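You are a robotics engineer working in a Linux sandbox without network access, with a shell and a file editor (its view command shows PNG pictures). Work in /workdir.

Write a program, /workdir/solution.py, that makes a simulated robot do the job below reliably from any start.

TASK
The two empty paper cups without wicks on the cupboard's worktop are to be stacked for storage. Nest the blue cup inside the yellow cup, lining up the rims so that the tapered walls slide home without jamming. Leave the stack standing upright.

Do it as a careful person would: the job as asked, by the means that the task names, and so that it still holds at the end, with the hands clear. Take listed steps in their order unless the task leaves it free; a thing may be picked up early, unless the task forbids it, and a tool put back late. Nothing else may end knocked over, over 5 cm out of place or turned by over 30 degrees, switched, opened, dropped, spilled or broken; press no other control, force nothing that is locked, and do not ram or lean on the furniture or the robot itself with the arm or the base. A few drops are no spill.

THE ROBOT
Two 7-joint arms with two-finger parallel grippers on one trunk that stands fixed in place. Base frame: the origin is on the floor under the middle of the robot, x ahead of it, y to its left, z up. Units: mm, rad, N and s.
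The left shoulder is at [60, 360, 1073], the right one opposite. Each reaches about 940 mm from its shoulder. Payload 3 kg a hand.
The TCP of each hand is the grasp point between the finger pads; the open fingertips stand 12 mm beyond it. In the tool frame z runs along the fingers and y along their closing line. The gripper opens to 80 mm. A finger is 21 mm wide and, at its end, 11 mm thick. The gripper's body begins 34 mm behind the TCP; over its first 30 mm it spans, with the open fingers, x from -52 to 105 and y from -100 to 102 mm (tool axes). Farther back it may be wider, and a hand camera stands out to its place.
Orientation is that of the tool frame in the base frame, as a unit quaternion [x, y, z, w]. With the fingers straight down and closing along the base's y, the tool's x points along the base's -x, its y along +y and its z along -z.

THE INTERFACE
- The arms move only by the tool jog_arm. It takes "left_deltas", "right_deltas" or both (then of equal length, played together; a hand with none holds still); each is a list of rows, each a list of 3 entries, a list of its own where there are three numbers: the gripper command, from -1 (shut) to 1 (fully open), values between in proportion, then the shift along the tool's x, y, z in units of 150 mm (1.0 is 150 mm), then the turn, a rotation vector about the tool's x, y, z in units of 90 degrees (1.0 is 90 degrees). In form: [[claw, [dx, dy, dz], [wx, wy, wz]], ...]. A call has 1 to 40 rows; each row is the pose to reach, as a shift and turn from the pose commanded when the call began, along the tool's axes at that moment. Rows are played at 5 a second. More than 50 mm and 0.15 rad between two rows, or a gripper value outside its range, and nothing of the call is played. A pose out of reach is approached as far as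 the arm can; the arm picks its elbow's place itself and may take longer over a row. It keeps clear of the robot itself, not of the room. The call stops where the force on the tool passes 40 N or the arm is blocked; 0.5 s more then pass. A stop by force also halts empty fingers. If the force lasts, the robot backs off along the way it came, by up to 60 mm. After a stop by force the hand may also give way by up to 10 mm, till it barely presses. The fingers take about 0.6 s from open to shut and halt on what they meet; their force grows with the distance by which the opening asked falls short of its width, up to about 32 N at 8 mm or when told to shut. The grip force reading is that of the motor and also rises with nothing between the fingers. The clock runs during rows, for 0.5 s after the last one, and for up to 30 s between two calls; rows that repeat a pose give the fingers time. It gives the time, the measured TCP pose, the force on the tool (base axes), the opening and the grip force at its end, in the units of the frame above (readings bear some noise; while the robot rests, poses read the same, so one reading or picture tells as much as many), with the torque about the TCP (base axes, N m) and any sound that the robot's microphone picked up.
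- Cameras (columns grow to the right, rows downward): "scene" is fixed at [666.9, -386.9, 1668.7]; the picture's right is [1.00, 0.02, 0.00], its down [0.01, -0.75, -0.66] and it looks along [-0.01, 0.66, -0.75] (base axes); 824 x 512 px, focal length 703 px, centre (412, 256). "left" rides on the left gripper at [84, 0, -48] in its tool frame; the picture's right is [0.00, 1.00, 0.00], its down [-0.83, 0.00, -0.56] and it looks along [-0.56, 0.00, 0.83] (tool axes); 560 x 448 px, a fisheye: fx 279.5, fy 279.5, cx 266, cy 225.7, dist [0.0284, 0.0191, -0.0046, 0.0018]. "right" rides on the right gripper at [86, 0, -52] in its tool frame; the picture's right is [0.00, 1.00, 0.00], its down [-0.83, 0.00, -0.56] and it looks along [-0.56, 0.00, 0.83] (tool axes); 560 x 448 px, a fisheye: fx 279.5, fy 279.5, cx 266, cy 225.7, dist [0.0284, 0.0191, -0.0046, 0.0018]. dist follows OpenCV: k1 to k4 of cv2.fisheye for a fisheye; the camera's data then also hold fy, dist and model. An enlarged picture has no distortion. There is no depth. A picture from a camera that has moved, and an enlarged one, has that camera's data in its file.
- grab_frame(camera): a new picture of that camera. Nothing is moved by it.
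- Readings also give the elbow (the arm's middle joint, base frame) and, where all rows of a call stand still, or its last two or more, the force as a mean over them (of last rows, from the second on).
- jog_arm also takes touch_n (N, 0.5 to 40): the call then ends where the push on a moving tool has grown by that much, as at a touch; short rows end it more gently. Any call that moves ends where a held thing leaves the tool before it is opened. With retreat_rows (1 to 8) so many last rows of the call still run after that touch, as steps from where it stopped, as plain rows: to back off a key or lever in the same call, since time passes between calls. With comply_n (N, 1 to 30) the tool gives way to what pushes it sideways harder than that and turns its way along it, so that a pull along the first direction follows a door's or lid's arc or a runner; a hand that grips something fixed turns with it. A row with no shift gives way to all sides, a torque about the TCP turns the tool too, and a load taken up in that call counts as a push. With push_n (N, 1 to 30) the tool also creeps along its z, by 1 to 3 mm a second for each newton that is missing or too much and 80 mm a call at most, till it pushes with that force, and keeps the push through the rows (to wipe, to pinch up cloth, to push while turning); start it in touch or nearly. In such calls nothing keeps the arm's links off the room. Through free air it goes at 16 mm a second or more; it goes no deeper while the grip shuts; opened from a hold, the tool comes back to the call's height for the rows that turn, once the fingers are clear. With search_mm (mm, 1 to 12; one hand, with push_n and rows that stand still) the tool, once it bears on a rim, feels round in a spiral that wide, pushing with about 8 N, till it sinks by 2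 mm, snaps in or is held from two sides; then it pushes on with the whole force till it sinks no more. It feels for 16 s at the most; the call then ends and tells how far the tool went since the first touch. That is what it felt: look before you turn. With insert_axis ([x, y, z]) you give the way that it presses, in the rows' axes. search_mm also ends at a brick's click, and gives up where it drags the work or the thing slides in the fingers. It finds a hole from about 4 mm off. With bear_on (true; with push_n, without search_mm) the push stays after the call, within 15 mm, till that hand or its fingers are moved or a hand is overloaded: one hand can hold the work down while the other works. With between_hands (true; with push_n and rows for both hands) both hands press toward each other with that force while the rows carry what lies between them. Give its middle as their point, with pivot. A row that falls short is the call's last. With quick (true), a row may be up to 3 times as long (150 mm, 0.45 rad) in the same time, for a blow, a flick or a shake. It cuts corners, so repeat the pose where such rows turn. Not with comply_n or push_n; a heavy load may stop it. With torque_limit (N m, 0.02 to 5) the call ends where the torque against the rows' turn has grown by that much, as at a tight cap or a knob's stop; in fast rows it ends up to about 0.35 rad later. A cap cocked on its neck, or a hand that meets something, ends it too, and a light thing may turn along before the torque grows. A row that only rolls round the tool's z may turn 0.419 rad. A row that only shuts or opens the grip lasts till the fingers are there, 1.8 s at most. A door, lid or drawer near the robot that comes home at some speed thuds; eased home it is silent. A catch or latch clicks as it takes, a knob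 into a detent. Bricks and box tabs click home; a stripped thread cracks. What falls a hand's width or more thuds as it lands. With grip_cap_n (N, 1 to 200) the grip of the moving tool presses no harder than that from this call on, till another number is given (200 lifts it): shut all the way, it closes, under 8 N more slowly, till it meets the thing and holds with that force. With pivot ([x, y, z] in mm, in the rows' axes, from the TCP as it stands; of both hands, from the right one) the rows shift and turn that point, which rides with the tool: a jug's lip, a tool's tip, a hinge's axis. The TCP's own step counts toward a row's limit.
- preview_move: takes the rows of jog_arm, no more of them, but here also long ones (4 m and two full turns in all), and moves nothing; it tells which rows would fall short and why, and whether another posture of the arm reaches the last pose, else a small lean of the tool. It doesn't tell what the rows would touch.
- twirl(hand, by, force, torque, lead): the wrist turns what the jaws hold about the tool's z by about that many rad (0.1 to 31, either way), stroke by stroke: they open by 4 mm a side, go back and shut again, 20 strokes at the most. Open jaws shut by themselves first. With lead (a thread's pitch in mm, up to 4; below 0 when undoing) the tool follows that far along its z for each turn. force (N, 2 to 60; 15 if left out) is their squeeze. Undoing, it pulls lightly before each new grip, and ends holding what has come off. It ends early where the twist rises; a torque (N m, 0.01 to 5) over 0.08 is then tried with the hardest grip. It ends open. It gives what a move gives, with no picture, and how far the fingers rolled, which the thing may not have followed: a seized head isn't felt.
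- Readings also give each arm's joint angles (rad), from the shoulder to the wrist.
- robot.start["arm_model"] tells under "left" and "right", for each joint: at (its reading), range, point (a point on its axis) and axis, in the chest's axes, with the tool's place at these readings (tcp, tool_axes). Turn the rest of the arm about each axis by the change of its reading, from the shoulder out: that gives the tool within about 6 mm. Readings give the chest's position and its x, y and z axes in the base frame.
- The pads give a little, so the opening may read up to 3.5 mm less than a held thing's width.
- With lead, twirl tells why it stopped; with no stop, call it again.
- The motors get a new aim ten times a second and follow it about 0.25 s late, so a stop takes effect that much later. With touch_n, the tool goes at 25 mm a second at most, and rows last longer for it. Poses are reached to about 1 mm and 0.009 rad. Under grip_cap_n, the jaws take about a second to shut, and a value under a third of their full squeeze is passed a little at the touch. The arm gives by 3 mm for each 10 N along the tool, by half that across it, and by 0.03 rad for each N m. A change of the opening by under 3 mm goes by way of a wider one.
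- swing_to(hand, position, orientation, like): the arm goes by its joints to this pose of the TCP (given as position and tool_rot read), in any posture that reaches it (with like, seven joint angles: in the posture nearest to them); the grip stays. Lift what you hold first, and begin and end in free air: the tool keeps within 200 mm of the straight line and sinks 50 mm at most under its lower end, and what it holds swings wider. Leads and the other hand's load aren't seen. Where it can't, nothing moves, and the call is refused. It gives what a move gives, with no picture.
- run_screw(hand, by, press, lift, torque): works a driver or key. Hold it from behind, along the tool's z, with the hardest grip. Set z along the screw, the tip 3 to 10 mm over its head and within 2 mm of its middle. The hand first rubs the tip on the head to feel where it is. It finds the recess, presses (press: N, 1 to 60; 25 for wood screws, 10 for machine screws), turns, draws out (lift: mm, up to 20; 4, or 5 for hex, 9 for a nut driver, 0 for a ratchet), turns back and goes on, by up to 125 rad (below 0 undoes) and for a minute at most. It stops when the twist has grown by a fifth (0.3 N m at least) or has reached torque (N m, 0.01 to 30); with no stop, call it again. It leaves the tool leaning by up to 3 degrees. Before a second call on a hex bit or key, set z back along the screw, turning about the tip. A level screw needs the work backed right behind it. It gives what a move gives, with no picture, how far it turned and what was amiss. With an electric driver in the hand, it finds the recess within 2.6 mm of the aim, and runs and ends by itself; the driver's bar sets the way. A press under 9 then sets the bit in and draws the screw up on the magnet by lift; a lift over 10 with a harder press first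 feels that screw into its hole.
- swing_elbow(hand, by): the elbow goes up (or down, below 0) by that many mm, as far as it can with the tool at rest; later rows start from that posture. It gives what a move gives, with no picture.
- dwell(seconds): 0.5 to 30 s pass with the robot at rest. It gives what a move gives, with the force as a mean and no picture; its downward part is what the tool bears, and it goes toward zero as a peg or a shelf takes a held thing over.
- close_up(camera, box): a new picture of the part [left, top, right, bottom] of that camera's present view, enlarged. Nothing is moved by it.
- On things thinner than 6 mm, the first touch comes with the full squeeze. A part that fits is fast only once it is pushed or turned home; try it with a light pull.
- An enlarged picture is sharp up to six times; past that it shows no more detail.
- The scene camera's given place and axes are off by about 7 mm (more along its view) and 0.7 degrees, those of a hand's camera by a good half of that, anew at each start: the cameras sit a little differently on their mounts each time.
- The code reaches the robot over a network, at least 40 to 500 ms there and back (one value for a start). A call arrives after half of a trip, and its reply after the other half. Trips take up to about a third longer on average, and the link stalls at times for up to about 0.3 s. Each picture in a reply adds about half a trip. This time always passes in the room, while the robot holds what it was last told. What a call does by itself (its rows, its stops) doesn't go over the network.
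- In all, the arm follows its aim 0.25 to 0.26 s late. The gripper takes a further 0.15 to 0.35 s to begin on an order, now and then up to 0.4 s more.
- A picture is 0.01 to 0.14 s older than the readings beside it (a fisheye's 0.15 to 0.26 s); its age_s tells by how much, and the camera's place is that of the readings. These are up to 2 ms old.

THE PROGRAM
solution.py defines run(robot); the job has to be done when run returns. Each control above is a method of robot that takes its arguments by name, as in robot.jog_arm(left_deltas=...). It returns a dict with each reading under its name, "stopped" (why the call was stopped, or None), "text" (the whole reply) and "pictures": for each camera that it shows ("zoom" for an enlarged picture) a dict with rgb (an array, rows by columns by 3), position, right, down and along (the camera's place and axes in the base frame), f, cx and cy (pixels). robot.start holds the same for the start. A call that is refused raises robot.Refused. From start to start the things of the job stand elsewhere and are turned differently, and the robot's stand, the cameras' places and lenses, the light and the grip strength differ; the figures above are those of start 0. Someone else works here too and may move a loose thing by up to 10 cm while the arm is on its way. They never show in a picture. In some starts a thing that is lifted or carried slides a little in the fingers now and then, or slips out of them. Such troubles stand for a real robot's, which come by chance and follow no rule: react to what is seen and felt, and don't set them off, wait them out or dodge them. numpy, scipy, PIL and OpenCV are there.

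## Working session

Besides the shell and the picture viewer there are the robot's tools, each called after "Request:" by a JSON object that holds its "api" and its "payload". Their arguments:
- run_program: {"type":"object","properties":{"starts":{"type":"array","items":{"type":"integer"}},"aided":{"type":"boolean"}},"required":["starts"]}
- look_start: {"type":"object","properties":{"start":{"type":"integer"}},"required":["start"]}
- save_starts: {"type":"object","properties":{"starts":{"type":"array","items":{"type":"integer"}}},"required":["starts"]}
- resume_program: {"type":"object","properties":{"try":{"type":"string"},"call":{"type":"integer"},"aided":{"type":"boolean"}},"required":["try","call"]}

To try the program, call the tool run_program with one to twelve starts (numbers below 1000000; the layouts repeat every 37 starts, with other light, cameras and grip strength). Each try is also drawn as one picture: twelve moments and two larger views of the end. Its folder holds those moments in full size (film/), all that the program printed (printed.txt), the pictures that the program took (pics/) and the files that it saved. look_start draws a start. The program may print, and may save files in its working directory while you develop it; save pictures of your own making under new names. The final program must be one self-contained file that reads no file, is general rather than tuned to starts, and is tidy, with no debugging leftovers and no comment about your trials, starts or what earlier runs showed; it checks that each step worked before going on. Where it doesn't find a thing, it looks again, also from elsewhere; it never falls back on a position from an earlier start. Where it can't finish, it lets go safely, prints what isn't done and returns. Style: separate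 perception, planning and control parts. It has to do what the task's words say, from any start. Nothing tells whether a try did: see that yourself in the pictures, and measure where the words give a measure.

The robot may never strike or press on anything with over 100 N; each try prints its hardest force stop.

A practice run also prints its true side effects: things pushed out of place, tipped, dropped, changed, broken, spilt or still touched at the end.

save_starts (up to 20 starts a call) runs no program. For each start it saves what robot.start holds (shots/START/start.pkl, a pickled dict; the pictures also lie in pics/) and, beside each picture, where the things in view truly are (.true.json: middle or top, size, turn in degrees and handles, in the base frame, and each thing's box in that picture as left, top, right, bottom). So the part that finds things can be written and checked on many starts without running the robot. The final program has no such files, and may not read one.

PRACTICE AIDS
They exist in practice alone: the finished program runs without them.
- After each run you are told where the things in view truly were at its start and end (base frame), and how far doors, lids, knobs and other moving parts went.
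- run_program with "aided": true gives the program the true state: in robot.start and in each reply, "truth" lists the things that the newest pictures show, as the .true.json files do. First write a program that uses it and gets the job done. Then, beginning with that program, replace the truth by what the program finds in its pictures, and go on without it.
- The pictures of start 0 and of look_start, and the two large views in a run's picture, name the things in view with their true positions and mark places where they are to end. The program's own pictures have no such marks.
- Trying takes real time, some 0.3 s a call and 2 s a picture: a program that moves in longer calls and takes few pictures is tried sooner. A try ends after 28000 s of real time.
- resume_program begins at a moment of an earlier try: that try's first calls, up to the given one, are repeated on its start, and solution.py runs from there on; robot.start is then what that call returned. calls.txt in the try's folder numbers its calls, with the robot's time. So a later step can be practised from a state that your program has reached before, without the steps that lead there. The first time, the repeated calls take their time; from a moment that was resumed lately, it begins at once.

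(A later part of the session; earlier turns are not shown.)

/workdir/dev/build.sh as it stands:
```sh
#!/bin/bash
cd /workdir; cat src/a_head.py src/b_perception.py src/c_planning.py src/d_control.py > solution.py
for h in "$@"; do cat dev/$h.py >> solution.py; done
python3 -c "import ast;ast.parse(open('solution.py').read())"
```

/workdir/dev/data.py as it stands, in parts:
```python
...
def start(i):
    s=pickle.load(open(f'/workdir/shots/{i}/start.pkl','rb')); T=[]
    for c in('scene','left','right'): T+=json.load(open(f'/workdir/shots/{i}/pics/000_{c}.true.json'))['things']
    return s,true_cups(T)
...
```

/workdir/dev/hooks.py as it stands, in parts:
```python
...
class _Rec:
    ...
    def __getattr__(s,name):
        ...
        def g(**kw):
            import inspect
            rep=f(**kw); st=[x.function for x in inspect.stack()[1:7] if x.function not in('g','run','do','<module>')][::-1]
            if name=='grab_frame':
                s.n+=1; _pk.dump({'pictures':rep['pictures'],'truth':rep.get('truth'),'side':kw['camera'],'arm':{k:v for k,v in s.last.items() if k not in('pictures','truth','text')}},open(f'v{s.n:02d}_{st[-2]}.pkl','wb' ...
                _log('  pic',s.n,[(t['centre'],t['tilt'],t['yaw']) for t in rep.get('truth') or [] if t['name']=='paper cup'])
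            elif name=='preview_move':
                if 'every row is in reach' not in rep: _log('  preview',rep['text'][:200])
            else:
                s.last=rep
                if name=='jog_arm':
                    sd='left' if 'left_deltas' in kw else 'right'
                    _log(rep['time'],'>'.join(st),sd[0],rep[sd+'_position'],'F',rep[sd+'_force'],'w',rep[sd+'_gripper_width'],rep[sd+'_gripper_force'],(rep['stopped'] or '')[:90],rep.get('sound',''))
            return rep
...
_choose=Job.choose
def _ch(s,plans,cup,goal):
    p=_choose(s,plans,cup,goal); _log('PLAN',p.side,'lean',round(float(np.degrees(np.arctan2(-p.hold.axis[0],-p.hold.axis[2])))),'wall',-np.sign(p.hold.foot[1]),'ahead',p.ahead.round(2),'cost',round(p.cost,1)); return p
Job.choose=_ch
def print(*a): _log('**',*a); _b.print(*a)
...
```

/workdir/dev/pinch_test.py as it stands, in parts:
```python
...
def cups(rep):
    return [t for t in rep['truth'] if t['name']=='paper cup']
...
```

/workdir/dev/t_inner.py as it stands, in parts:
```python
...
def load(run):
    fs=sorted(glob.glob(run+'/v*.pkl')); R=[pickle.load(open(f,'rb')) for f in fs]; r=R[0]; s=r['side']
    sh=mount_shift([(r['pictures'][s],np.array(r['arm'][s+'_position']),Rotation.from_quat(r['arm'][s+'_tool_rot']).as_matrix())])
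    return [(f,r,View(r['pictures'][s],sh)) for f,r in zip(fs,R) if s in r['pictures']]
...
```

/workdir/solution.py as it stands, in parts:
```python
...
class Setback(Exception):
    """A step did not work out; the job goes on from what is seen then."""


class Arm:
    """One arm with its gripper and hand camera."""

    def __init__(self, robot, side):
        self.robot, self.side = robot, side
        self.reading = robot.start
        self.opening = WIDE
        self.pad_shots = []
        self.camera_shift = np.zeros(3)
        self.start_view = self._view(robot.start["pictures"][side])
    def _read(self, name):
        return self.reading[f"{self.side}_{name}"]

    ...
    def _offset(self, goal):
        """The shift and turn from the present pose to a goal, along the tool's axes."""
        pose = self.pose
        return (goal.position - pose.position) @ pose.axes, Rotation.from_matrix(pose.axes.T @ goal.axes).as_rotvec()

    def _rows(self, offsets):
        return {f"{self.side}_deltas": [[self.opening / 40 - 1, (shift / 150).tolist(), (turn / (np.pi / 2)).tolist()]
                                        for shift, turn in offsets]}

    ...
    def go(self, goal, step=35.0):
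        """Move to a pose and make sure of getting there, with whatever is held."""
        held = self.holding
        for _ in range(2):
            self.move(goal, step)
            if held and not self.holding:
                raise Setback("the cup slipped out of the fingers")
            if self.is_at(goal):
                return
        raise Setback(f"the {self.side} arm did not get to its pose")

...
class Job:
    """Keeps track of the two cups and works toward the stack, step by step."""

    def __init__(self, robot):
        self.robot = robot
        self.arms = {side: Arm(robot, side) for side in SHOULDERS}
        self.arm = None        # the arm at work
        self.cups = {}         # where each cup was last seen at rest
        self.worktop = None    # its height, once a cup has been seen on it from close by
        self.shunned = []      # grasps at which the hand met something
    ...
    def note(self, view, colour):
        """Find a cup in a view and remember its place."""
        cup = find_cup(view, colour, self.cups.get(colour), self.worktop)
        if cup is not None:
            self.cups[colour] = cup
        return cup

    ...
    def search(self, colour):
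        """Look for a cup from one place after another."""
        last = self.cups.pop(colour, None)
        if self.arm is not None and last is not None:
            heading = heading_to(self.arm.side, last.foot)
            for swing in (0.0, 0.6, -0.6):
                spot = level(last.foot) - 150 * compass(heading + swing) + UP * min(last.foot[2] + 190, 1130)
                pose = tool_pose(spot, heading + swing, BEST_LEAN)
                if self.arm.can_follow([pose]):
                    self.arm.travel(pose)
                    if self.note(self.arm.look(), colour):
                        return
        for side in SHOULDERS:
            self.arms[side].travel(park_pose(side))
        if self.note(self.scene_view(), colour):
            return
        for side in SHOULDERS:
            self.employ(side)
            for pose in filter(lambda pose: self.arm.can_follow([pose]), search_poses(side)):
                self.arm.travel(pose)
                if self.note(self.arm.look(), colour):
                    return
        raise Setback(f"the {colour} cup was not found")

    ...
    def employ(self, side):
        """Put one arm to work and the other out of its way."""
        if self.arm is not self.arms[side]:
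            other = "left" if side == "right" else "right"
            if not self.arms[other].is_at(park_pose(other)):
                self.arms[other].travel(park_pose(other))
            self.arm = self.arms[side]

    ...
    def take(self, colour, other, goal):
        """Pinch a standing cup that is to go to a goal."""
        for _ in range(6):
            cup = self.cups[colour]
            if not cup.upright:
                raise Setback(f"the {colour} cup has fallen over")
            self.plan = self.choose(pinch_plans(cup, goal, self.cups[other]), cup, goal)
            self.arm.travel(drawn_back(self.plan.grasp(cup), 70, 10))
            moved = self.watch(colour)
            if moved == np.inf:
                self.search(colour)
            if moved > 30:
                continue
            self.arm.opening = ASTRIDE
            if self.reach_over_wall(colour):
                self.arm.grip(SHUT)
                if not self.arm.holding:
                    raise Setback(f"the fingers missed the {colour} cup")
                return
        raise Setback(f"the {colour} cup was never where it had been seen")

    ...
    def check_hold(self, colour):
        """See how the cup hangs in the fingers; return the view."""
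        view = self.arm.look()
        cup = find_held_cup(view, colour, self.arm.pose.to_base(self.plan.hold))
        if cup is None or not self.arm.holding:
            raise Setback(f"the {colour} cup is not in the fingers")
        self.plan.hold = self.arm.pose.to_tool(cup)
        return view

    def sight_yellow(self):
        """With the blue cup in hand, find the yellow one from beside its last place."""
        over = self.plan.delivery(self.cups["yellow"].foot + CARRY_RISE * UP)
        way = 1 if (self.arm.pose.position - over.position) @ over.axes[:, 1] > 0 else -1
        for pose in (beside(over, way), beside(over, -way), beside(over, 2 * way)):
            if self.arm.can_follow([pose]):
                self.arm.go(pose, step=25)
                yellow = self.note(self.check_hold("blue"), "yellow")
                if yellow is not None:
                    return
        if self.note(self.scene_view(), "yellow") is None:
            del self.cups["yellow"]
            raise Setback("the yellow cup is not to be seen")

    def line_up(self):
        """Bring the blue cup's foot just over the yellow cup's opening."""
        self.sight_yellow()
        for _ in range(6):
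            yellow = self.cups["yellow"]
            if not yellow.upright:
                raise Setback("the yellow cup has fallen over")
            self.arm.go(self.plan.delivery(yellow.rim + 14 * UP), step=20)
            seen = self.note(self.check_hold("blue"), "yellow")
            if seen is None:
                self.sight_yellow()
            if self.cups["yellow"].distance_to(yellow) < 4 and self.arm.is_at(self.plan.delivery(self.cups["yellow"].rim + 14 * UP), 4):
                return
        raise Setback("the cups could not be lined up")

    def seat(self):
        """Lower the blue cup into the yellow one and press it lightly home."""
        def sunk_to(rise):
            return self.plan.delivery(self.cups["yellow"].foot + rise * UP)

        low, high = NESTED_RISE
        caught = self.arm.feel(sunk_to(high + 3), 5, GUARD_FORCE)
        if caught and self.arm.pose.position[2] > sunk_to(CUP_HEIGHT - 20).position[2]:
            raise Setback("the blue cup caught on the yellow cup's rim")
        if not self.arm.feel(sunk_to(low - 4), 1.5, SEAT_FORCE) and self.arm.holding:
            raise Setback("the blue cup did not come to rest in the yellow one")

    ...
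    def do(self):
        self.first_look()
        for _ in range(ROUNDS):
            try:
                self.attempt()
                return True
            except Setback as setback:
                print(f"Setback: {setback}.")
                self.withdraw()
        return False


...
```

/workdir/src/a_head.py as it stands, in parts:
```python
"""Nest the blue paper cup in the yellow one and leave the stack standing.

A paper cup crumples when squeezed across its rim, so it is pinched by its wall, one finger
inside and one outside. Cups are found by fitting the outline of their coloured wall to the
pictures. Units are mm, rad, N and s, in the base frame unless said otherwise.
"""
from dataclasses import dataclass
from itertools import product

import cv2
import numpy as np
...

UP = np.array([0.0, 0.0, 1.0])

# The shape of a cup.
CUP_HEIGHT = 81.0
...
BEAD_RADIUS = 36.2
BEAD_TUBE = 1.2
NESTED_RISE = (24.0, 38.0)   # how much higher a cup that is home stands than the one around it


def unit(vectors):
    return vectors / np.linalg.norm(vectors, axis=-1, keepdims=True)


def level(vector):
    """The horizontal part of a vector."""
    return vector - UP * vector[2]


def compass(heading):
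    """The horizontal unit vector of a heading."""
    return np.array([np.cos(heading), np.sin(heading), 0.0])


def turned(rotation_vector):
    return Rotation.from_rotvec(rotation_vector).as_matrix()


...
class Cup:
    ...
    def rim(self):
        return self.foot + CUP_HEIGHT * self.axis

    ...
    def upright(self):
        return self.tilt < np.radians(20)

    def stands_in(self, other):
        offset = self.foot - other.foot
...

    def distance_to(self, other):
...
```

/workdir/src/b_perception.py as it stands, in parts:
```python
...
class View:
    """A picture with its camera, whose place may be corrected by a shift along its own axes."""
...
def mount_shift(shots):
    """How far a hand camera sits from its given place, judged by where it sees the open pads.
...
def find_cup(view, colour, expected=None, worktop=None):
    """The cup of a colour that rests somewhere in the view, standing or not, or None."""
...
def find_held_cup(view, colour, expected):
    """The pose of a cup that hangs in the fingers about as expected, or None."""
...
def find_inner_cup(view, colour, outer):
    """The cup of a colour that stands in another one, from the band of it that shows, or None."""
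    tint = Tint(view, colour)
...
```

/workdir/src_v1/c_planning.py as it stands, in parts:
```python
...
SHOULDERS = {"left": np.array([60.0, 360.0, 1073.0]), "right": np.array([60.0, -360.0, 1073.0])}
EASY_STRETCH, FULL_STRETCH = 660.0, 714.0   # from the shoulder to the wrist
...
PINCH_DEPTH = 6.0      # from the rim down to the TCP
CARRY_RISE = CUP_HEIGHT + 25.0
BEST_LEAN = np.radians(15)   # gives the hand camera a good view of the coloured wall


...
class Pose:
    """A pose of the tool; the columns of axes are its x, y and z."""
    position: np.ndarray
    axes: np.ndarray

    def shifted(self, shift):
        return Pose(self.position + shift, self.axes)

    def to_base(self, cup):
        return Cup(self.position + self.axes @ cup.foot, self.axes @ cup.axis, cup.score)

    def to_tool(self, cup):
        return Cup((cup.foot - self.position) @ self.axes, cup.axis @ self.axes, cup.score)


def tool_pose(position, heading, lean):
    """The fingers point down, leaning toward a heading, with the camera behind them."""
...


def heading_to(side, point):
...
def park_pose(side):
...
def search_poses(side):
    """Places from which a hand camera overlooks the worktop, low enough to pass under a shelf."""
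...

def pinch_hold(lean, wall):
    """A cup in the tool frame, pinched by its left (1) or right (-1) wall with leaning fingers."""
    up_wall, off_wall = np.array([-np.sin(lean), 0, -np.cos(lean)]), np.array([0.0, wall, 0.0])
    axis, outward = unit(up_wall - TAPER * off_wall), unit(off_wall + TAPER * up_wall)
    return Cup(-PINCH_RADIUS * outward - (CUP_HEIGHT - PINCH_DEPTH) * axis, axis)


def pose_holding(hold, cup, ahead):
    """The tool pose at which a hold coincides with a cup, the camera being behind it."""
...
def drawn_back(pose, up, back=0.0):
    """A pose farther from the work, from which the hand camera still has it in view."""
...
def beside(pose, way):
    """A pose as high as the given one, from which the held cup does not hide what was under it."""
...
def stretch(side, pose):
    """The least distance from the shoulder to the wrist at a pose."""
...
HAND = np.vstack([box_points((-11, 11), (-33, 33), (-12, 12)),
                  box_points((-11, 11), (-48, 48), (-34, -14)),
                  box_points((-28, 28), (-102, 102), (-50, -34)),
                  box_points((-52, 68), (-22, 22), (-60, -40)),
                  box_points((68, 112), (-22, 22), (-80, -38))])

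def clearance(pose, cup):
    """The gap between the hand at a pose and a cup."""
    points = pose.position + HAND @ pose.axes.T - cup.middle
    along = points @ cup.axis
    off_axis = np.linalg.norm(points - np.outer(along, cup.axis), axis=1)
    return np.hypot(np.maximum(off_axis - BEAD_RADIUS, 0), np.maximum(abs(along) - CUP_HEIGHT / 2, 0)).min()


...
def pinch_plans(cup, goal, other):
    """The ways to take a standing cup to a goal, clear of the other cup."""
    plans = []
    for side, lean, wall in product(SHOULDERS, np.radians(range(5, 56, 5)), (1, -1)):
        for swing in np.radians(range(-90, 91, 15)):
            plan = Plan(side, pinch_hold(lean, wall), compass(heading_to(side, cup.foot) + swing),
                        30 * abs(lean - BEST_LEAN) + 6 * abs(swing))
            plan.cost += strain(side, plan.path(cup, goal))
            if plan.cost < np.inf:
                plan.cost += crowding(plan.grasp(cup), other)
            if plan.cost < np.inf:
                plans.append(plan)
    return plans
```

```bash
cd /workdir && python3 - <<'EOF'
p='src/a_head.py'; s=open(p).read()
s=s.replace('''"""Nest the blue paper cup in the yellow one and leave the stack standing.

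A paper cup crumples when squeezed across its rim, so it is pinched by its wall, one finger
inside and one outside. Cups are found by fitting the outline of their coloured wall to the
pictures. Units are mm, rad, N and s, in the base frame unless said otherwise.
"""
from dataclasses''','''"""Nest the blue paper cup in the yellow one and leave the stack standing.

A paper cup crumples when squeezed across its rim, so it is pinched by its wall, one finger
inside and one outside, and it is pushed home with both fingertips on its rim. Cups are found
by fitting the outline of their coloured wall to the pictures.
Units are mm, rad, N and s, in the base frame unless said otherwise.
"""
from collections import Counter
from contextlib import suppress
from dataclasses''')
s=s.replace('''UP = np.array([0.0, 0.0, 1.0])
''','''UP = np.array([0.0, 0.0, 1.0])
OTHER_CUP = {"yellow": "blue", "blue": "yellow"}
''')
s=s.replace('''NESTED_RISE = (24.0, 38.0)   # how much higher a cup that is home stands than the one around it
''','''HOME_RISE = 29.0       # how much higher than the outer one a cup stands once pushed home, at most
LOOSE_RISE = 36.0      # and when it only rests in it
''')
open(p,'w').write(s)

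p='src/c_planning.py'; s=open(p).read()
s=s.replace('''CARRY_RISE = CUP_HEIGHT + 25.0
BEST_LEAN = np.radians(15)   # gives the hand camera a good view of the coloured wall
''','''STANDOFF = 34.0        # from the pinch out along the cup's axis, where the fingertips are clear
CARRY_RISE = CUP_HEIGHT + 25.0
FINGERTIP_EDGE = np.array([10.5, 0.0, 12.0])   # the lowest part of leaning fingers, in the tool frame
LEANS = np.radians(range(5, 56, 5))
BEST_LEAN = np.radians(15)   # gives the hand camera a good view of the coloured wall
''')
s=s.replace('''    def to_base(self, cup):''','''    def swung(self, centre, angle):
        """The pose turned about the vertical through a point."""
        turn = turned(angle * UP)
        return Pose(centre + turn @ (self.position - centre), turn @ self.axes)

    def to_base(self, cup):''')
old=s[s.index('def clearance'):]
new='''def clearance(pose, cup, worktop):
    """The gap between the hand at a pose and a cup or the worktop."""
    points = pose.position + HAND @ pose.axes.T
    along = (points - cup.middle) @ cup.axis
    off_axis = np.linalg.norm(points - cup.middle - np.outer(along, cup.axis), axis=1)
    gaps = np.hypot(np.maximum(off_axis - BEAD_RADIUS, 0), np.maximum(abs(along) - CUP_HEIGHT / 2, 0))
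    return min(gaps.min(), points[:, 2].min() - worktop + 4)


def crowding(pose, cup, worktop):
    """The cost of coming close to a cup or the worktop with the hand."""
    gap = clearance(pose, cup, worktop)
    return np.inf if gap < 4 else max(0, 25 - gap) ** 2 / 8


def strain(side, poses):
    """The cost of stretching the arm to some poses."""
    most = max(stretch(side, pose) for pose in poses)
    return np.inf if most > FULL_STRETCH else max(0, most - EASY_STRETCH) ** 2 / 60


def lean_cost(lean):
    return 30 * abs(lean - BEST_LEAN)


@dataclass
class Plan:
    """A way to take a cup and bring it upright to a goal."""
    side: str
    hold: Cup            # the cup in the tool frame
    ahead: np.ndarray    # the way the hand faces as it takes the cup
    cost: float

    def grasp(self, cup):
        return pose_holding(self.hold, cup, self.ahead)

    def lookout(self, cup):
        return drawn_back(self.grasp(cup), 70, 10)

    def standoff(self, cup):
        return self.grasp(cup).shifted(STANDOFF * cup.axis)

    def lifted(self, cup):
        """High enough to carry the cup over another one, or to turn it upright there."""
        return self.grasp(cup).shifted((CARRY_RISE if cup.upright else CARRY_RISE + CUP_HEIGHT) * UP)

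    def delivery(self, foot, rise=0.0):
        return pose_holding(self.hold, Cup(foot + rise * UP, UP), compass(heading_to(self.side, foot)))

    def path(self, cup, goal):
        return [self.lookout(cup), self.standoff(cup), self.grasp(cup), self.lifted(cup),
                self.delivery(goal, CARRY_RISE), self.delivery(goal)]


def pinch_plans(cup, goal, other):
    """The ways to take a standing or lying cup and stand it at a goal, clear of the other cup."""
    plans = []
    for side, lean, wall in product(SHOULDERS, LEANS, (1, -1)):
        straight = compass(heading_to(side, cup.foot)) if cup.upright else -UP
        for swing in np.radians(range(-90, 91, 15)):
            plan = Plan(side, pinch_hold(lean, wall), turned(swing * cup.axis) @ straight,
                        lean_cost(lean) + 6 * abs(swing))
            plan.cost += strain(side, [plan.standoff(cup), plan.grasp(cup), plan.delivery(goal)])
            if plan.cost < np.inf:
                plan.cost += crowding(plan.grasp(cup), other, goal[2])
            if plan.cost < np.inf:
                plans.append(plan)
    return plans


def press_poses(side, rim):
    """The poses at which the fingertips rest on both sides of a rim, the best first."""
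    options = []
    for lean in LEANS:
        pose = tool_pose(rim, heading_to(side, rim), lean)
        pose = pose.shifted(-pose.axes @ FINGERTIP_EDGE)
        options.append((lean_cost(lean) + strain(side, [pose]), pose))
    return [pose for cost, pose in sorted(options, key=lambda option: option[0]) if cost < np.inf]


def free_spot(place, other):
    """A place to stand a cup, moved away from the other cup if that is too close."""
    away = level(place - other.middle) + 1e-6
    return place + unit(away) * max(0, 95 - np.linalg.norm(away))
'''
s=s.replace(old,new)
open(p,'w').write(s)
EOF
cat > src/d_control.py <<'EOF'

# -------------------------------------------------------------------------------- control

WIDE, ON_RIM, ASTRIDE, LOOSE, SHUT = 80.0, 61.0, 44.0, 26.0, 0.0   # openings of the gripper
PINCH_FORCE = 8.0
GUARD_FORCE = 4.0
HOME_FORCE = 20.0
HOME_TWIST = np.radians([0, 0, 0, 0, 5, 10, 15, 10, 5, 0, -5, -10, -15, -10, -5, 0, 0])
PATIENCE = 4           # how often the same setback may occur before the job is given up


class Setback(Exception):
    """A step did not work out; the job goes on from what is seen then."""


class Arm:
    """One arm with its gripper and hand camera."""

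    def __init__(self, robot, side):
        self.robot, self.side = robot, side
        self.reading = robot.start
        self.opening = WIDE
        self.pad_shots = []
        self.camera_shift = np.zeros(3)
        self.start_view = self._view(robot.start["pictures"][side])

    def _read(self, name):
        return self.reading[f"{self.side}_{name}"]

    @property
    def pose(self):
        return Pose(np.array(self._read("position"), float), Rotation.from_quat(self._read("tool_rot")).as_matrix())

    @property
    def holding(self):
        return self.opening == SHUT and 2 < self._read("gripper_width") < 16

    def _view(self, picture):
        if self._read("gripper_width") > WIDE - 1 and len(self.pad_shots) < 2:
            self.pad_shots.append((picture, self.pose.position, self.pose.axes))
            self.camera_shift = mount_shift(self.pad_shots)
        return View(picture, self.camera_shift)

    def look(self):
        self.reading = self.robot.dwell(seconds=0.5)
        return self._view(self.robot.grab_frame(camera=self.side)["pictures"][self.side])

    def _offset(self, goal):
        """The shift and turn from the present pose to a goal, along the tool's axes."""
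        pose = self.pose
        return (goal.position - pose.position) @ pose.axes, Rotation.from_matrix(pose.axes.T @ goal.axes).as_rotvec()

    def _rows(self, offsets):
        return {f"{self.side}_deltas": [[self.opening / 40 - 1, (shift / 150).tolist(), (turn / (np.pi / 2)).tolist()]
                                        for shift, turn in offsets]}

    def _play(self, offsets, **options):
        held = self.holding
        self.reading = self.robot.jog_arm(**self._rows(offsets), **options)
        if held and not self.holding:
            raise Setback("the cup slipped out of the fingers")
        return not self.reading["stopped"]

    def can_follow(self, poses):
        with suppress(self.robot.Refused):
            reply = self.robot.preview_move(**self._rows([self._offset(pose) for pose in poses]))
            return "every row is in reach" in reply["text"]
        return False

    def is_at(self, goal, tolerance=6.0):
        shift, turn = self._offset(goal)
        return np.linalg.norm(shift) < tolerance and np.linalg.norm(turn) < 0.05

    def move(self, goal, step=25.0, **options):
        """Go straight toward a pose, by at most a step per row; tell whether nothing stopped the move."""
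        shift, turn = self._offset(goal)
        count = int(np.clip(np.ceil(max(np.linalg.norm(shift) / step, np.linalg.norm(turn) / 0.12)), 1, 40))
        return self._play([(shift * share, turn * share) for share in np.arange(1, count + 1) / count], **options)

    def go(self, goal, step=25.0):
        """Move to a pose and make sure of getting there."""
        for _ in range(2):
            self.move(goal, step)
            if self.is_at(goal):
                return
        raise Setback(f"the {self.side} arm did not get to its pose")

    def travel(self, goal):
        """Go a long way at the height of its lower end, so as to stay under the wall shelf."""
        rise = goal.position[2] - self.pose.position[2]
        if rise < -80:
            self.go(self.pose.shifted((rise + 50) * UP), step=45)
        elif rise > 80:
            self.go(goal.shifted((50 - rise) * UP), step=45)
        self.go(goal, step=45)

    def park(self):
        if not self.is_at(park_pose(self.side)):
            self.travel(park_pose(self.side))

    def feel(self, goal, step):
        """Move slowly toward a pose; tell whether something was met on the way and did not yield."""
        for _ in range(3):
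            before = self.pose
            if self.move(goal, step, touch_n=GUARD_FORCE):
                return False
            if np.linalg.norm(self.pose.position - before.position) < 2.5:
                break
        return True

    def press(self, centre):
        """Press straight down while turning to and fro about a point."""
        pose = self.pose
        self._play([self._offset(pose.swung(centre, angle)) for angle in HOME_TWIST],
                   push_n=HOME_FORCE, insert_axis=(-UP @ pose.axes).tolist())

    def grip(self, opening):
        self.opening = opening
        for _ in range(3):
            self.move(self.pose, grip_cap_n=PINCH_FORCE)
            self.reading = self.robot.dwell(seconds=0.5)
            if self.holding or abs(self._read("gripper_width") - opening) < 2:
                return


class Job:
    """Keeps track of the two cups and works toward the stack, step by step."""

    def __init__(self, robot):
        self.robot = robot
        self.arms = {side: Arm(robot, side) for side in SHOULDERS}
        self.arm = None                  # the arm at work
        self.cups = {}                   # each cup as last seen at rest
        self.stood = {}                  # where each cup last stood by itself
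        self.doubted = set(OTHER_CUP)    # the cups that have to be looked for
        self.worktop = None              # its height, once a cup has been seen on it from close by
        self.shunned = []                # grasps at which the hand met something
        self.plan = None
        self.taken = None                # the colour of the cup that was last taken

    # Looking

    def remember(self, colour, cup):
        self.cups[colour] = cup
        self.doubted.discard(colour)

    def note(self, view, colour):
        """Find a cup in a view and remember its place."""
        cup = find_cup(view, colour, self.cups.get(colour), self.worktop)
        if cup is not None:
            self.remember(colour, cup)
            if cup.upright:
                self.stood[colour] = cup.foot
        return cup

    def note_stack(self, view):
        """Find the blue cup in the yellow one and remember the places of both."""
        yellow = self.note(view, "yellow")
        blue = find_inner_cup(view, "blue", yellow) if yellow is not None else None
        if blue is not None:
            self.remember("blue", blue)
        return blue

    def scene_view(self):
        return View(self.robot.grab_frame(camera="scene")["pictures"]["scene"])

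    def first_look(self):
        views = [arm.start_view for arm in self.arms.values()] + [View(self.robot.start["pictures"]["scene"])]
        for colour, view in product(OTHER_CUP, views):
            cup = find_cup(view, colour)
            if cup is not None and (colour in self.doubted or cup.score > self.cups[colour].score + 0.1):
                self.remember(colour, cup)
                self.stood[colour] = cup.foot

    def views_from(self, poses):
        for pose in poses:
            if self.arm.can_follow([pose]):
                self.arm.travel(pose)
                yield self.arm.look()

    def search_views(self):
        """Views of the worktop: from about where the hand is, from the scene camera, from all over."""
        if self.arm is not None:
            yield self.arm.look()
            yield from self.views_from(poses_around(self.arm.side, self.arm.pose.position))
        for arm in self.arms.values():
            arm.park()
        yield self.scene_view()
        for side in SHOULDERS:
            self.employ(side)
            yield from self.views_from(search_poses(side))

    def search(self, colour):
        for view in self.search_views():
            if self.note(view, colour) or self.note_stack(view):
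                return
        raise Setback(f"the {colour} cup was not found")

    def watch(self, view, colour, tolerance):
        """Make sure that a cup is still about where it was seen; tell how far off it is."""
        before, cup = self.cups[colour], self.note(view, colour)
        if cup is None:
            self.doubted.add(colour)
        if cup is None or cup.distance_to(before) > tolerance:
            raise Setback(f"the {colour} cup is not where it was seen")
        return cup.distance_to(before)

    # Taking a cup

    def employ(self, side):
        """Put one arm to work and the other out of its way."""
        if self.arm is not self.arms[side]:
            self.arms["left" if side == "right" else "right"].park()
            self.arm = self.arms[side]

    def choose(self, colour, goal):
        """The cheapest plan for bringing a cup to a goal that an arm can carry out."""
        cup = self.cups[colour]

        def cost(plan):
            grasp = plan.grasp(cup)
            shunned = any(np.linalg.norm(grasp.position - pose.position) < 25 for pose in self.shunned)
            other_arm = self.arm is not None and plan.side != self.arm.side
            return plan.cost + 40 * shunned + 15 * other_arm

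        for plan in sorted(pinch_plans(cup, goal, self.cups[OTHER_CUP[colour]]), key=cost)[:80]:
            self.employ(plan.side)
            if self.arm.can_follow(plan.path(cup, goal)):
                return plan
        raise Setback(f"no grasp of the {colour} cup is within reach")

    def approach(self, colour, goal):
        """Bring the fingers to just outside the cup's opening, following what the camera sees."""
        other = OTHER_CUP[colour]
        self.arm.travel(self.plan.lookout(self.cups[colour]))
        view = self.arm.look()
        self.watch(view, colour, 30)
        self.note(view, other)
        if crowding(self.plan.grasp(self.cups[colour]), self.cups[other], goal[2] - 20) == np.inf:
            raise Setback(f"the {other} cup is in the way")
        self.arm.opening = ASTRIDE
        for _ in range(3):
            self.arm.go(self.plan.standoff(self.cups[colour]), step=20)
            if self.watch(self.arm.look(), colour, 15) < 4:
                break
        if self.worktop is None:
            self.worktop = self.cups[colour].foot[2]

    def straddle(self, colour):
        """Put one finger into the cup and one beside it."""
        for _ in range(2):
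            grasp = self.plan.grasp(self.cups[colour])
            if self.arm.feel(grasp, 5):
                self.shunned.append(grasp)
                raise Setback(f"the hand met something on its way to the {colour} cup")
            self.watch(self.arm.look(), colour, 6)
            if self.arm.is_at(self.plan.grasp(self.cups[colour]), 1.5):
                return

    def take(self, colour, goal):
        """Pinch and lift a cup that is to go to a goal."""
        self.plan = self.choose(colour, goal)
        self.approach(colour, goal)
        self.straddle(colour)
        self.taken = colour
        self.doubted.add(colour)
        self.arm.grip(SHUT)
        if not self.arm.holding:
            raise Setback(f"the fingers missed the {colour} cup")
        self.arm.go(self.plan.lifted(self.cups[colour]), step=20)

    def check_hold(self):
        """See how the cup hangs in the fingers; return the view."""
        view = self.arm.look()
        cup = find_held_cup(view, self.taken, self.arm.pose.to_base(self.plan.hold))
        if cup is None or not self.arm.holding:
            raise Setback(f"the {self.taken} cup is not seen in the fingers")
        self.plan.hold = self.arm.pose.to_tool(cup)
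        return view

    # Putting a cup down

    def let_go(self):
        self.arm.grip(LOOSE)
        self.arm.move(self.arm.pose.shifted(45 * UP), step=12)

    def own_spot(self, colour):
        return free_spot(level(self.stood[colour]) + self.worktop * UP, self.cups[OTHER_CUP[colour]])

    def put_back(self):
        """Stand the held cup where it last stood."""
        over = self.plan.delivery(self.own_spot(self.taken), CARRY_RISE)
        self.arm.move(self.arm.pose.shifted(max(0, over.position[2] - self.arm.pose.position[2]) * UP))
        self.arm.move(over)
        self.arm.feel(self.arm.pose.shifted(-(CARRY_RISE + 15) * UP), 3)
        self.let_go()

    def stand_up(self, colour):
        """Stand a cup that has fallen over on its foot again."""
        self.take(colour, self.own_spot(colour))
        self.arm.go(self.plan.delivery(self.own_spot(colour), CARRY_RISE))
        self.check_hold()
        self.put_back()
        self.withdraw()
        self.search(colour)
        if not self.cups[colour].upright:
            raise Setback(f"the {colour} cup did not stay upright")

    def withdraw(self):
        """Put back what is held, bring the hand clear of the cups and open it."""
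        if self.arm is None:
            return
        if self.arm.holding:
            with suppress(Setback):
                self.put_back()
        pose = self.arm.pose
        if self.worktop is not None and pose.position[2] < self.worktop + CUP_HEIGHT + 60:
            self.arm.move(pose.shifted(-40 * pose.axes[:, 2]), step=12)
            self.arm.move(self.arm.pose.shifted((self.worktop + 170 - self.arm.pose.position[2]) * UP))
        if self.arm.opening != WIDE:
            self.arm.grip(WIDE)

    # Nesting

    def sight_yellow(self):
        """With the blue cup in hand, find the yellow one from beside its last place."""
        over = self.plan.delivery(self.cups["yellow"].foot, CARRY_RISE)
        way = 1 if (self.arm.pose.position - over.position) @ over.axes[:, 1] > 0 else -1
        for pose in (beside(over, way), beside(over, -way), beside(over, 2 * way)):
            if self.arm.can_follow([pose]):
                self.arm.go(pose)
                if self.note(self.check_hold(), "yellow"):
                    return
        if self.note(self.scene_view(), "yellow") is None:
            self.doubted.add("yellow")
            raise Setback("the yellow cup is not to be seen")

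    def line_up(self):
        """Bring the blue cup's foot just over the yellow cup's opening."""
        def hover():
            return self.plan.delivery(self.cups["yellow"].rim, 14)

        self.sight_yellow()
        for turn in range(6):
            if not self.cups["yellow"].upright or not self.arm.can_follow([hover()]):
                raise Setback("the yellow cup's opening is out of reach")
            self.arm.go(hover(), step=20)
            if self.note(self.check_hold(), "yellow") is None and turn % 2 == 0:
                self.sight_yellow()
            elif self.arm.is_at(hover(), 4):
                return
        raise Setback("the cups could not be lined up")

    def lower_in(self):
        """Lower the blue cup into the yellow one till it rests there, and let it go."""
        foot = self.cups["yellow"].foot
        self.arm.go(self.plan.delivery(foot, CUP_HEIGHT + 8))
        caught = self.arm.feel(self.plan.delivery(foot, LOOSE_RISE + 5), 5)
        if caught and self.arm.pose.to_base(self.plan.hold).foot[2] > foot[2] + CUP_HEIGHT - 20:
            raise Setback("the blue cup caught on the yellow cup's rim")
        if not self.arm.feel(self.plan.delivery(foot, HOME_RISE - 12), 1.5):
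            raise Setback("the blue cup did not come to rest in the yellow one")
        self.cups["blue"] = self.arm.pose.to_base(self.plan.hold)
        self.let_go()

    def rim_pose(self):
        """A pose within reach at which the fingertips rest on the blue cup's rim."""
        for pose in press_poses(self.arm.side, self.cups["blue"].rim):
            if self.arm.can_follow([pose.shifted(30 * UP), pose]):
                return pose
        raise Setback("the stack is out of reach")

    def inspect(self):
        """Draw back and see the blue cup standing in the yellow one; tell how much higher it stands."""
        self.arm.go(drawn_back(self.rim_pose(), 40, 70))
        blue = self.note_stack(self.arm.look())
        if blue is None:
            self.doubted.update(OTHER_CUP)
            raise Setback("the blue cup is not seen in the yellow one")
        return (blue.foot - self.cups["yellow"].foot)[2]

    def push_home(self):
        """Press on both sides of the blue cup's rim, turning it a little so that it does not bind."""
        blue, pose = self.cups["blue"], self.rim_pose()
        self.arm.opening = ON_RIM
        self.arm.go(pose.shifted(25 * UP))
        if self.arm.feel(pose.shifted(8 * UP), 5) or not self.arm.feel(pose.shifted(-7 * UP), 1.5):
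            raise Setback("the fingertips missed the blue cup's rim")
        home = pose.position[2] - (blue.foot - self.cups["yellow"].foot)[2] + HOME_RISE
        for _ in range(4):
            self.arm.press(blue.rim)
            if self.arm.pose.position[2] < home:
                break
        self.arm.go(pose.shifted(25 * UP), step=12)

    # The whole job

    def attempt(self):
        for colour in OTHER_CUP:
            if colour in self.doubted:
                self.search(colour)
        for colour in OTHER_CUP:
            if not self.cups[colour].upright:
                self.stand_up(colour)
        if not self.cups["blue"].stands_in(self.cups["yellow"]):
            self.take("blue", self.cups["yellow"].foot)
            self.line_up()
            self.lower_in()
        self.inspect()
        self.push_home()
        if self.inspect() > LOOSE_RISE:
            raise Setback("the blue cup did not slide home")

    def do(self):
        """Work till the stack stands; tell whether it does."""
        setbacks = Counter()
        self.first_look()
        while max(setbacks.values(), default=0) < PATIENCE:
            try:
                self.attempt()
                return True
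            except (Setback, self.robot.Refused) as setback:
                print(f"Setback: {setback}.")
                setbacks[str(setback)] += 1
                self.withdraw()
        return False


def run(robot):
    if Job(robot).do():
        print("Done: the blue cup is nested in the yellow one, and the stack stands upright.")
    else:
        print("Not done: the blue cup could not be nested home in the yellow one.")
EOF
python3 - <<'EOF'
p='/workdir/src/c_planning.py'; s=open(p).read()
s=s.replace('''def pinch_hold(lean, wall):''','''def poses_around(side, point):
    """Places as high as a point from which a hand camera sees what lies under it, from several sides."""
    headings = heading_to(side, point) + np.array([0.0, 0.6, -0.6])
    return [tool_pose(point - 130 * compass(heading), heading, BEST_LEAN) for heading in headings]


def pinch_hold(lean, wall):''')
open(p,'w').write(s)
p='/workdir/dev/hooks.py'; s=open(p).read()
s=s.replace("def _ch(s,plans,cup,goal):\n    p=_choose(s,plans,cup,goal)","def _ch(s,colour,goal):\n    p=_choose(s,colour,goal)")
s=s.replace("if x.function not in('g','run','do','<module>')","if x.function not in('g','run','do','<module>','_play','move','attempt','_ch')").replace("inspect.stack()[1:7]","inspect.stack()[1:9]")
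s=s.replace("if 'every row is in reach' not in rep: _log","if 'every row is in reach' not in rep['text']: _log")
s=s.replace("_{st[-2]}.pkl","_{st[-2] if len(st)>1 else st[0]}.pkl")
open(p,'w').write(s)
EOF
cd /workdir; grep -h "preview" runs/01*/log.txt | head -5; dev/build.sh hooks; python3 -c "import solution"
```

```text
  preview left hand would fall short: row 1 (row 1: the arm is stretched; short by 12.0 mm and 0.07 rad; no clear posture reaches the last pose from here; it does with the tool turned by [0.0, -0.524, 0.0] rad 
```

```bash
cd /workdir && for d in runs/017_* runs/019_*; do grep -A1 "pic [123] " $d/log.txt | grep "find_cup blue" | sed 's/.*, \([0-9.]*\)\], .*, \(.*\))/\1(\2)/' | tr '\n' ' '; echo; done
```

```text
949.6(0.94) 950.3(0.93) 949.9(0.93) 
951.1(0.91) 951.4(0.93) 951.4(0.91) 
950.2(0.94) 950.2(0.94) 950.2(0.95) 
949.6(0.94) 949.4(0.92) 949.9(0.92) 
949.4(0.91) 949.6(0.93) 949.6(0.95) 
951.0(0.93) 951.0(0.94) 950.9(0.93) 
951.0(0.93) 951.2(0.94) 950.7(0.94) 
950.7(0.96) 951.1(0.96) 951.0(0.94) 
950.7(0.94) 950.7(0.95) 950.5(0.96) 
949.8(0.94) 949.9(0.93) 949.7(0.94) 
950.9(0.95) 950.8(0.95) 950.6(0.95) 
950.6(0.93) 950.5(0.95) 950.6(0.95) 
951.5(0.94) 951.8(0.89) 951.3(0.94) 
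950.6(0.88) 950.4(0.93) 950.8(0.88) 
```

```bash
cd /workdir && python3 - <<'EOF'
p='src/d_control.py'; s=open(p).read()
s=s.replace('''        self.note(view, other)
        if crowding(self.plan.grasp(self.cups[colour]), self.cups[other], goal[2] - 20) == np.inf:
''','''        if self.worktop is None:
            self.worktop = self.cups[colour].foot[2]
        self.note(view, other)
        if crowding(self.plan.grasp(self.cups[colour]), self.cups[other], self.worktop) == np.inf:
''')
s=s.replace('''                break
        if self.worktop is None:
            self.worktop = self.cups[colour].foot[2]

''','''                return

''')
s=s.replace('def approach(self, colour, goal):','def approach(self, colour):').replace('self.approach(colour, goal)','self.approach(colour)')
open(p,'w').write(s)
p='src/c_planning.py'; s=open(p).read()
s=s.replace("strain(side, [plan.standoff(cup), plan.grasp(cup), plan.delivery(goal)])","strain(side, plan.path(cup, goal))")
s=s.replace('''    plans = []
    for side, lean, wall in product''','''    plans = []
    worktop = cup.foot[2] if cup.upright else goal[2]
    for side, lean, wall in product''').replace("crowding(plan.grasp(cup), other, goal[2])","crowding(plan.grasp(cup), other, worktop)")
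open(p,'w').write(s)
EOF
cat > dev/summ.py <<'EOF'
import sys,glob,re
for d in sorted(glob.glob(f'runs/{sys.argv[1]}_*')):
    L=open(d+'/log.txt').read().splitlines()
    print(d[5:],'|',[l[5:].split(' ahead')[0] for l in L if l.startswith('PLAN')],'presses',sum('>press ' in l for l in L),'prev',sum(l.startswith('  preview') for l in L),
      'held',[re.findall(r'\], (.*)\)',l) for l in L if 'find_held' in l],'inner',[re.findall(r', ([0-9.]*)\], .*, (.*)\)',l) for l in L if 'find_inner' in l])
EOF
dev/build.sh hooks
```

```text
(no output)
```

Request:
{"api": "run_program", "payload": {"starts": [39,40,41,43,45,48,51,53], "aided": true}}

```text
start 39: the program ran to its end; ended at 68 s after 49 calls; force stops 0; side effects: none; picture: runs/021_start39/film.png
truly, at the start (base frame, mm): paper cup middle [871.0, 85.0, 950.0], turned -76.0 degrees; spare cup top [709.0, -126.0, 915.0], turned 99.0 degrees; paper cup middle [709.0, -126.0, 950.0], turned 99.0 degrees; index card middle [742.0, 180.0, 911.0], turned -91.0 degrees; index card middle [742.0, 350.0, 911.0], turned -93.0 degrees; ink pad middle [850.0, 280.0, 917.0], turned -90.0 degrees; rubber stamp middle [850.0, 400.0, 942.0], turned -90.0 degrees
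truly, at the end (base frame, mm): paper cup middle [709.0, -126.0, 980.0], turned -75.0 degrees; spare cup top [709.0, -126.0, 915.0], turned 102.0 degrees; paper cup middle [709.0, -126.0, 950.0], turned 102.0 degrees; index card middle [742.0, 180.0, 911.0], turned -91.0 degrees; box lid middle [1032.0, -160.0, 982.0], turned -89.0 degrees; box lid middle [1032.0, 40.0, 982.0], turned -86.0 degrees; gift box middle [1032.0, -160.0, 946.0], turned -89.0 degrees; gift box middle [1032.0, 40.0, 946.0], turned -86.0 degrees; ink pad middle [850.0, 280.0, 917.0], turned -90.0 degrees
truly, parts that move: dial turns from 0 (shut) to 355 (open) degrees: 0 at the start, 0 to 0 on the way, 0 at the end
Done: the blue cup is nested in the yellow one, and the stack stands upright.

start 40: the program ran to its end; ended at 85 s after 53 calls; force stops 0; side effects: none; picture: runs/021_start40/film.png
truly, at the start (base frame, mm): paper cup middle [740.0, -5.0, 950.0], turned 5.0 degrees; spare cup top [668.0, -149.0, 915.0], turned 50.0 degrees; index card middle [591.0, 180.0, 911.0], turned -91.0 degrees; index card middle [591.0, 350.0, 911.0], turned -93.0 degrees; paper cup middle [668.0, -149.0, 950.0], turned 50.0 degrees; ink pad middle [850.0, 280.0, 917.0], turned -90.0 degrees
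truly, at the end (base frame, mm): paper cup middle [668.0, -149.0, 982.0], turned -10.0 degrees; spare cup top [668.0, -149.0, 915.0], turned 52.0 degrees; paper cup middle [668.0, -149.0, 950.0], turned 52.0 degrees; box lid middle [881.0, -160.0, 982.0], turned -89.0 degrees; gift box middle [881.0, -160.0, 946.0], turned -89.0 degrees; box lid middle [881.0, 40.0, 982.0], turned -86.0 degrees; gift box middle [881.0, 40.0, 946.0], turned -86.0 degrees; index card middle [591.0, 180.0, 911.0], turned -91.0 degrees; index card middle [591.0, 350.0, 911.0], turned -93.0 degrees
truly, parts that move: dial turns from 0 (shut) to 355 (open) degrees: 0 at the start, 0 to 0 on the way, 0 at the end
Setback: the blue cup is not where it was seen.
Done: the blue cup is nested in the yellow one, and the stack stands upright.

start 41: the program ran to its end; ended at 116 s after 63 calls; force stops 0; side effects: none; picture: runs/021_start41/film.png
truly, at the start (base frame, mm): paper cup middle [871.0, 167.0, 950.0], turned 51.0 degrees; spare cup top [589.0, -171.0, 915.0], turned 36.0 degrees; paper cup middle [589.0, -171.0, 950.0], turned 36.0 degrees; index card middle [697.0, 180.0, 911.0], turned -91.0 degrees; index card middle [697.0, 350.0, 911.0], turned -93.0 degrees
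truly, at the end (base frame, mm): paper cup middle [589.0, -173.0, 982.0], turned 6.0 degrees; spare cup top [589.0, -173.0, 915.0], turned 34.0 degrees; paper cup middle [589.0, -173.0, 950.0], turned 34.0 degrees; index card middle [697.0, 180.0, 911.0], turned -91.0 degrees
truly, parts that move: dial turns from 0 (shut) to 355 (open) degrees: 0 at the start, 0 to 0 on the way, 0 at the end
Setback: the blue cup is not where it was seen.
Done: the blue cup is nested in the yellow one, and the stack stands upright.

start 43: the program ran to its end; ended at 69 s after 46 calls; force stops 0; side effects: none; picture: runs/021_start43/film.png
truly, at the start (base frame, mm): paper cup middle [752.0, 121.0, 950.0], turned 2.0 degrees; spare cup top [766.0, 31.0, 915.0], turned -9.0 degrees; index card middle [619.0, 180.0, 911.0], turned -91.0 degrees; index card middle [619.0, 350.0, 911.0], turned -93.0 degrees; paper cup middle [766.0, 31.0, 950.0], turned -9.0 degrees; box lid middle [909.0, -160.0, 982.0], turned -89.0 degrees; ink pad middle [850.0, 280.0, 917.0], turned -90.0 degrees; rubber stamp middle [850.0, 400.0, 942.0], turned -90.0 degrees
truly, at the end (base frame, mm): paper cup middle [771.0, 26.0, 976.0], turned -4.0 degrees; spare cup top [771.0, 26.0, 915.0], turned -4.0 degrees; paper cup middle [771.0, 26.0, 950.0], turned -4.0 degrees; index card middle [619.0, 180.0, 911.0], turned -91.0 degrees; box lid middle [909.0, 40.0, 982.0], turned -86.0 degrees; gift box middle [909.0, 40.0, 946.0], turned -86.0 degrees; ink pad middle [850.0, 280.0, 917.0], turned -90.0 degrees; box lid middle [909.0, -160.0, 982.0], turned -89.0 degrees; gift box middle [909.0, -160.0, 946.0], turned -89.0 degrees; index card middle [619.0, 350.0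, 911.0], turned -93.0 degrees; rubber stamp middle [850.0, 400.0, 942.0], turned -90.0 degrees; dial middle [1030.0, 300.0, 958.0], turned to 0.0 degrees (shut 0.0, open 355.0); kitchen timer middle [1030.0, 300.0, 927.0], turned -90.0 degrees
truly, parts that move: dial turns from 0 (shut) to 355 (open) degrees: 0 at the start, 0 to 0 on the way, 0 at the end
Done: the blue cup is nested in the yellow one, and the stack stands upright.

start 45: the program ran to its end; ended at 100 s after 59 calls; force stops 0; side effects: none; picture: runs/021_start45/film.png
truly, at the start (base frame, mm): paper cup middle [789.0, 60.0, 950.0], turned -16.0 degrees; spare cup top [725.0, -158.0, 915.0], turned -83.0 degrees; paper cup middle [725.0, -158.0, 950.0], turned -83.0 degrees; index card middle [752.0, 230.0, 911.0], turned -91.0 degrees; index card middle [752.0, 400.0, 911.0], turned -92.0 degrees; ink pad middle [850.0, 330.0, 917.0], turned -90.0 degrees
truly, at the end (base frame, mm): paper cup middle [726.0, -160.0, 982.0], turned -53.0 degrees; spare cup top [726.0, -160.0, 915.0], turned -82.0 degrees; paper cup middle [726.0, -160.0, 950.0], turned -82.0 degrees; index card middle [752.0, 230.0, 911.0], turned -91.0 degrees; box lid middle [1042.0, -110.0, 982.0], turned -89.0 degrees; gift box middle [1042.0, -110.0, 946.0], turned -89.0 degrees
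truly, parts that move: dial turns from 0 (shut) to 355 (open) degrees: 0 at the start, 0 to 0 on the way, 0 at the end
Setback: the blue cup is not where it was seen.
Done: the blue cup is nested in the yellow one, and the stack stands upright.

start 48: the program ran to its end; ended at 94 s after 53 calls; force stops 0; side effects: none; picture: runs/021_start48/film.png
truly, at the start (base frame, mm): paper cup middle [813.0, -153.0, 950.0], turned 124.0 degrees; spare cup top [805.0, -38.0, 915.0], turned -17.0 degrees; index card middle [660.0, 122.0, 911.0], turned -91.0 degrees; index card middle [660.0, 292.0, 911.0], turned -93.0 degrees; box lid middle [950.0, -218.0, 982.0], turned -89.0 degrees; paper cup middle [805.0, -38.0, 950.0], turned -17.0 degrees; gift box middle [950.0, -218.0, 946.0], turned -89.0 degrees
truly, at the end (base frame, mm): paper cup middle [804.0, -37.0, 983.0], turned 128.0 degrees; spare cup top [804.0, -37.0, 915.0], turned -15.0 degrees; paper cup middle [804.0, -37.0, 950.0], turned -15.0 degrees; box lid middle [950.0, -18.0, 982.0], turned -86.0 degrees; index card middle [660.0, 122.0, 911.0], turned -91.0 degrees; gift box middle [950.0, -18.0, 946.0], turned -86.0 degrees; box lid middle [950.0, -218.0, 982.0], turned -89.0 degrees; gift box middle [950.0, -218.0, 946.0], turned -89.0 degrees; index card middle [660.0, 292.0, 911.0], turned -93.0 degrees; ink pad middle [850.0, 280.0, 917.0], turned -90.0 degrees
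truly, parts that move: dial turns from 0 (shut) to 355 (open) degrees: 0 at the start, 0 to 0 on the way, 0 at the end
Setback: the blue cup is not where it was seen.
Done: the blue cup is nested in the yellow one, and the stack stands upright.

start 51: the program ran to its end; ended at 133 s after 84 calls; force stops 0; side effects: none; picture: runs/021_start51/film.png
truly, at the start (base frame, mm): paper cup middle [813.0, 53.0, 950.0], turned 13.0 degrees; spare cup top [745.0, -200.0, 915.0], turned 58.0 degrees; paper cup middle [745.0, -200.0, 950.0], turned 58.0 degrees; index card middle [660.0, 137.0, 911.0], turned -91.0 degrees; index card middle [660.0, 307.0, 911.0], turned -93.0 degrees; ink pad middle [850.0, 280.0, 917.0], turned -90.0 degrees; box lid middle [950.0, -203.0, 982.0], turned -89.0 degrees; rubber stamp middle [850.0, 400.0, 942.0], turned -90.0 degrees; gift box middle [950.0, -203.0, 946.0], turned -89.0 degrees; box lid middle [950.0, -3.0, 982.0], turned -86.0 degrees
truly, at the end (base frame, mm): paper cup middle [746.0, -201.0, 978.0], turned -13.0 degrees; spare cup top [746.0, -201.0, 915.0], turned 54.0 degrees; paper cup middle [746.0, -201.0, 950.0], turned 54.0 degrees; box lid middle [950.0, -203.0, 982.0], turned -89.0 degrees; gift box middle [950.0, -203.0, 946.0], turned -89.0 degrees; box lid middle [950.0, -3.0, 982.0], turned -86.0 degrees; gift box middle [950.0, -3.0, 946.0], turned -86.0 degrees; index card middle [660.0, 137.0, 911.0], turned -91.0 degrees
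truly, parts that move: dial turns from 0 (shut) to 355 (open) degrees: 0 at the start, 0 to 0 on the way, 0 at the end
Setback: the blue cup is not where it was seen.
Setback: the blue cup is not seen in the fingers.
Done: the blue cup is nested in the yellow one, and the stack stands upright.

start 53: the program ran to its end; ended at 94 s after 59 calls; force stops 0; side effects: none; picture: runs/021_start53/film.png
truly, at the start (base frame, mm): paper cup middle [589.0, -373.0, 950.0], turned 123.0 degrees; spare cup top [410.0, -571.0, 915.0], turned 126.0 degrees; paper cup middle [410.0, -571.0, 950.0], turned 126.0 degrees; box lid middle [680.0, -664.0, 982.0], turned -134.0 degrees; gift box middle [680.0, -664.0, 946.0], turned -134.0 degrees
truly, at the end (base frame, mm): paper cup middle [411.0, -571.0, 982.0], turned 89.0 degrees; spare cup top [411.0, -571.0, 915.0], turned 127.0 degrees; paper cup middle [411.0, -571.0, 950.0], turned 127.0 degrees; box lid middle [680.0, -664.0, 982.0], turned -134.0 degrees; gift box middle [680.0, -664.0, 946.0], turned -134.0 degrees
Setback: the blue cup is not where it was seen.
Done: the blue cup is nested in the yellow one, and the stack stands upright.
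```

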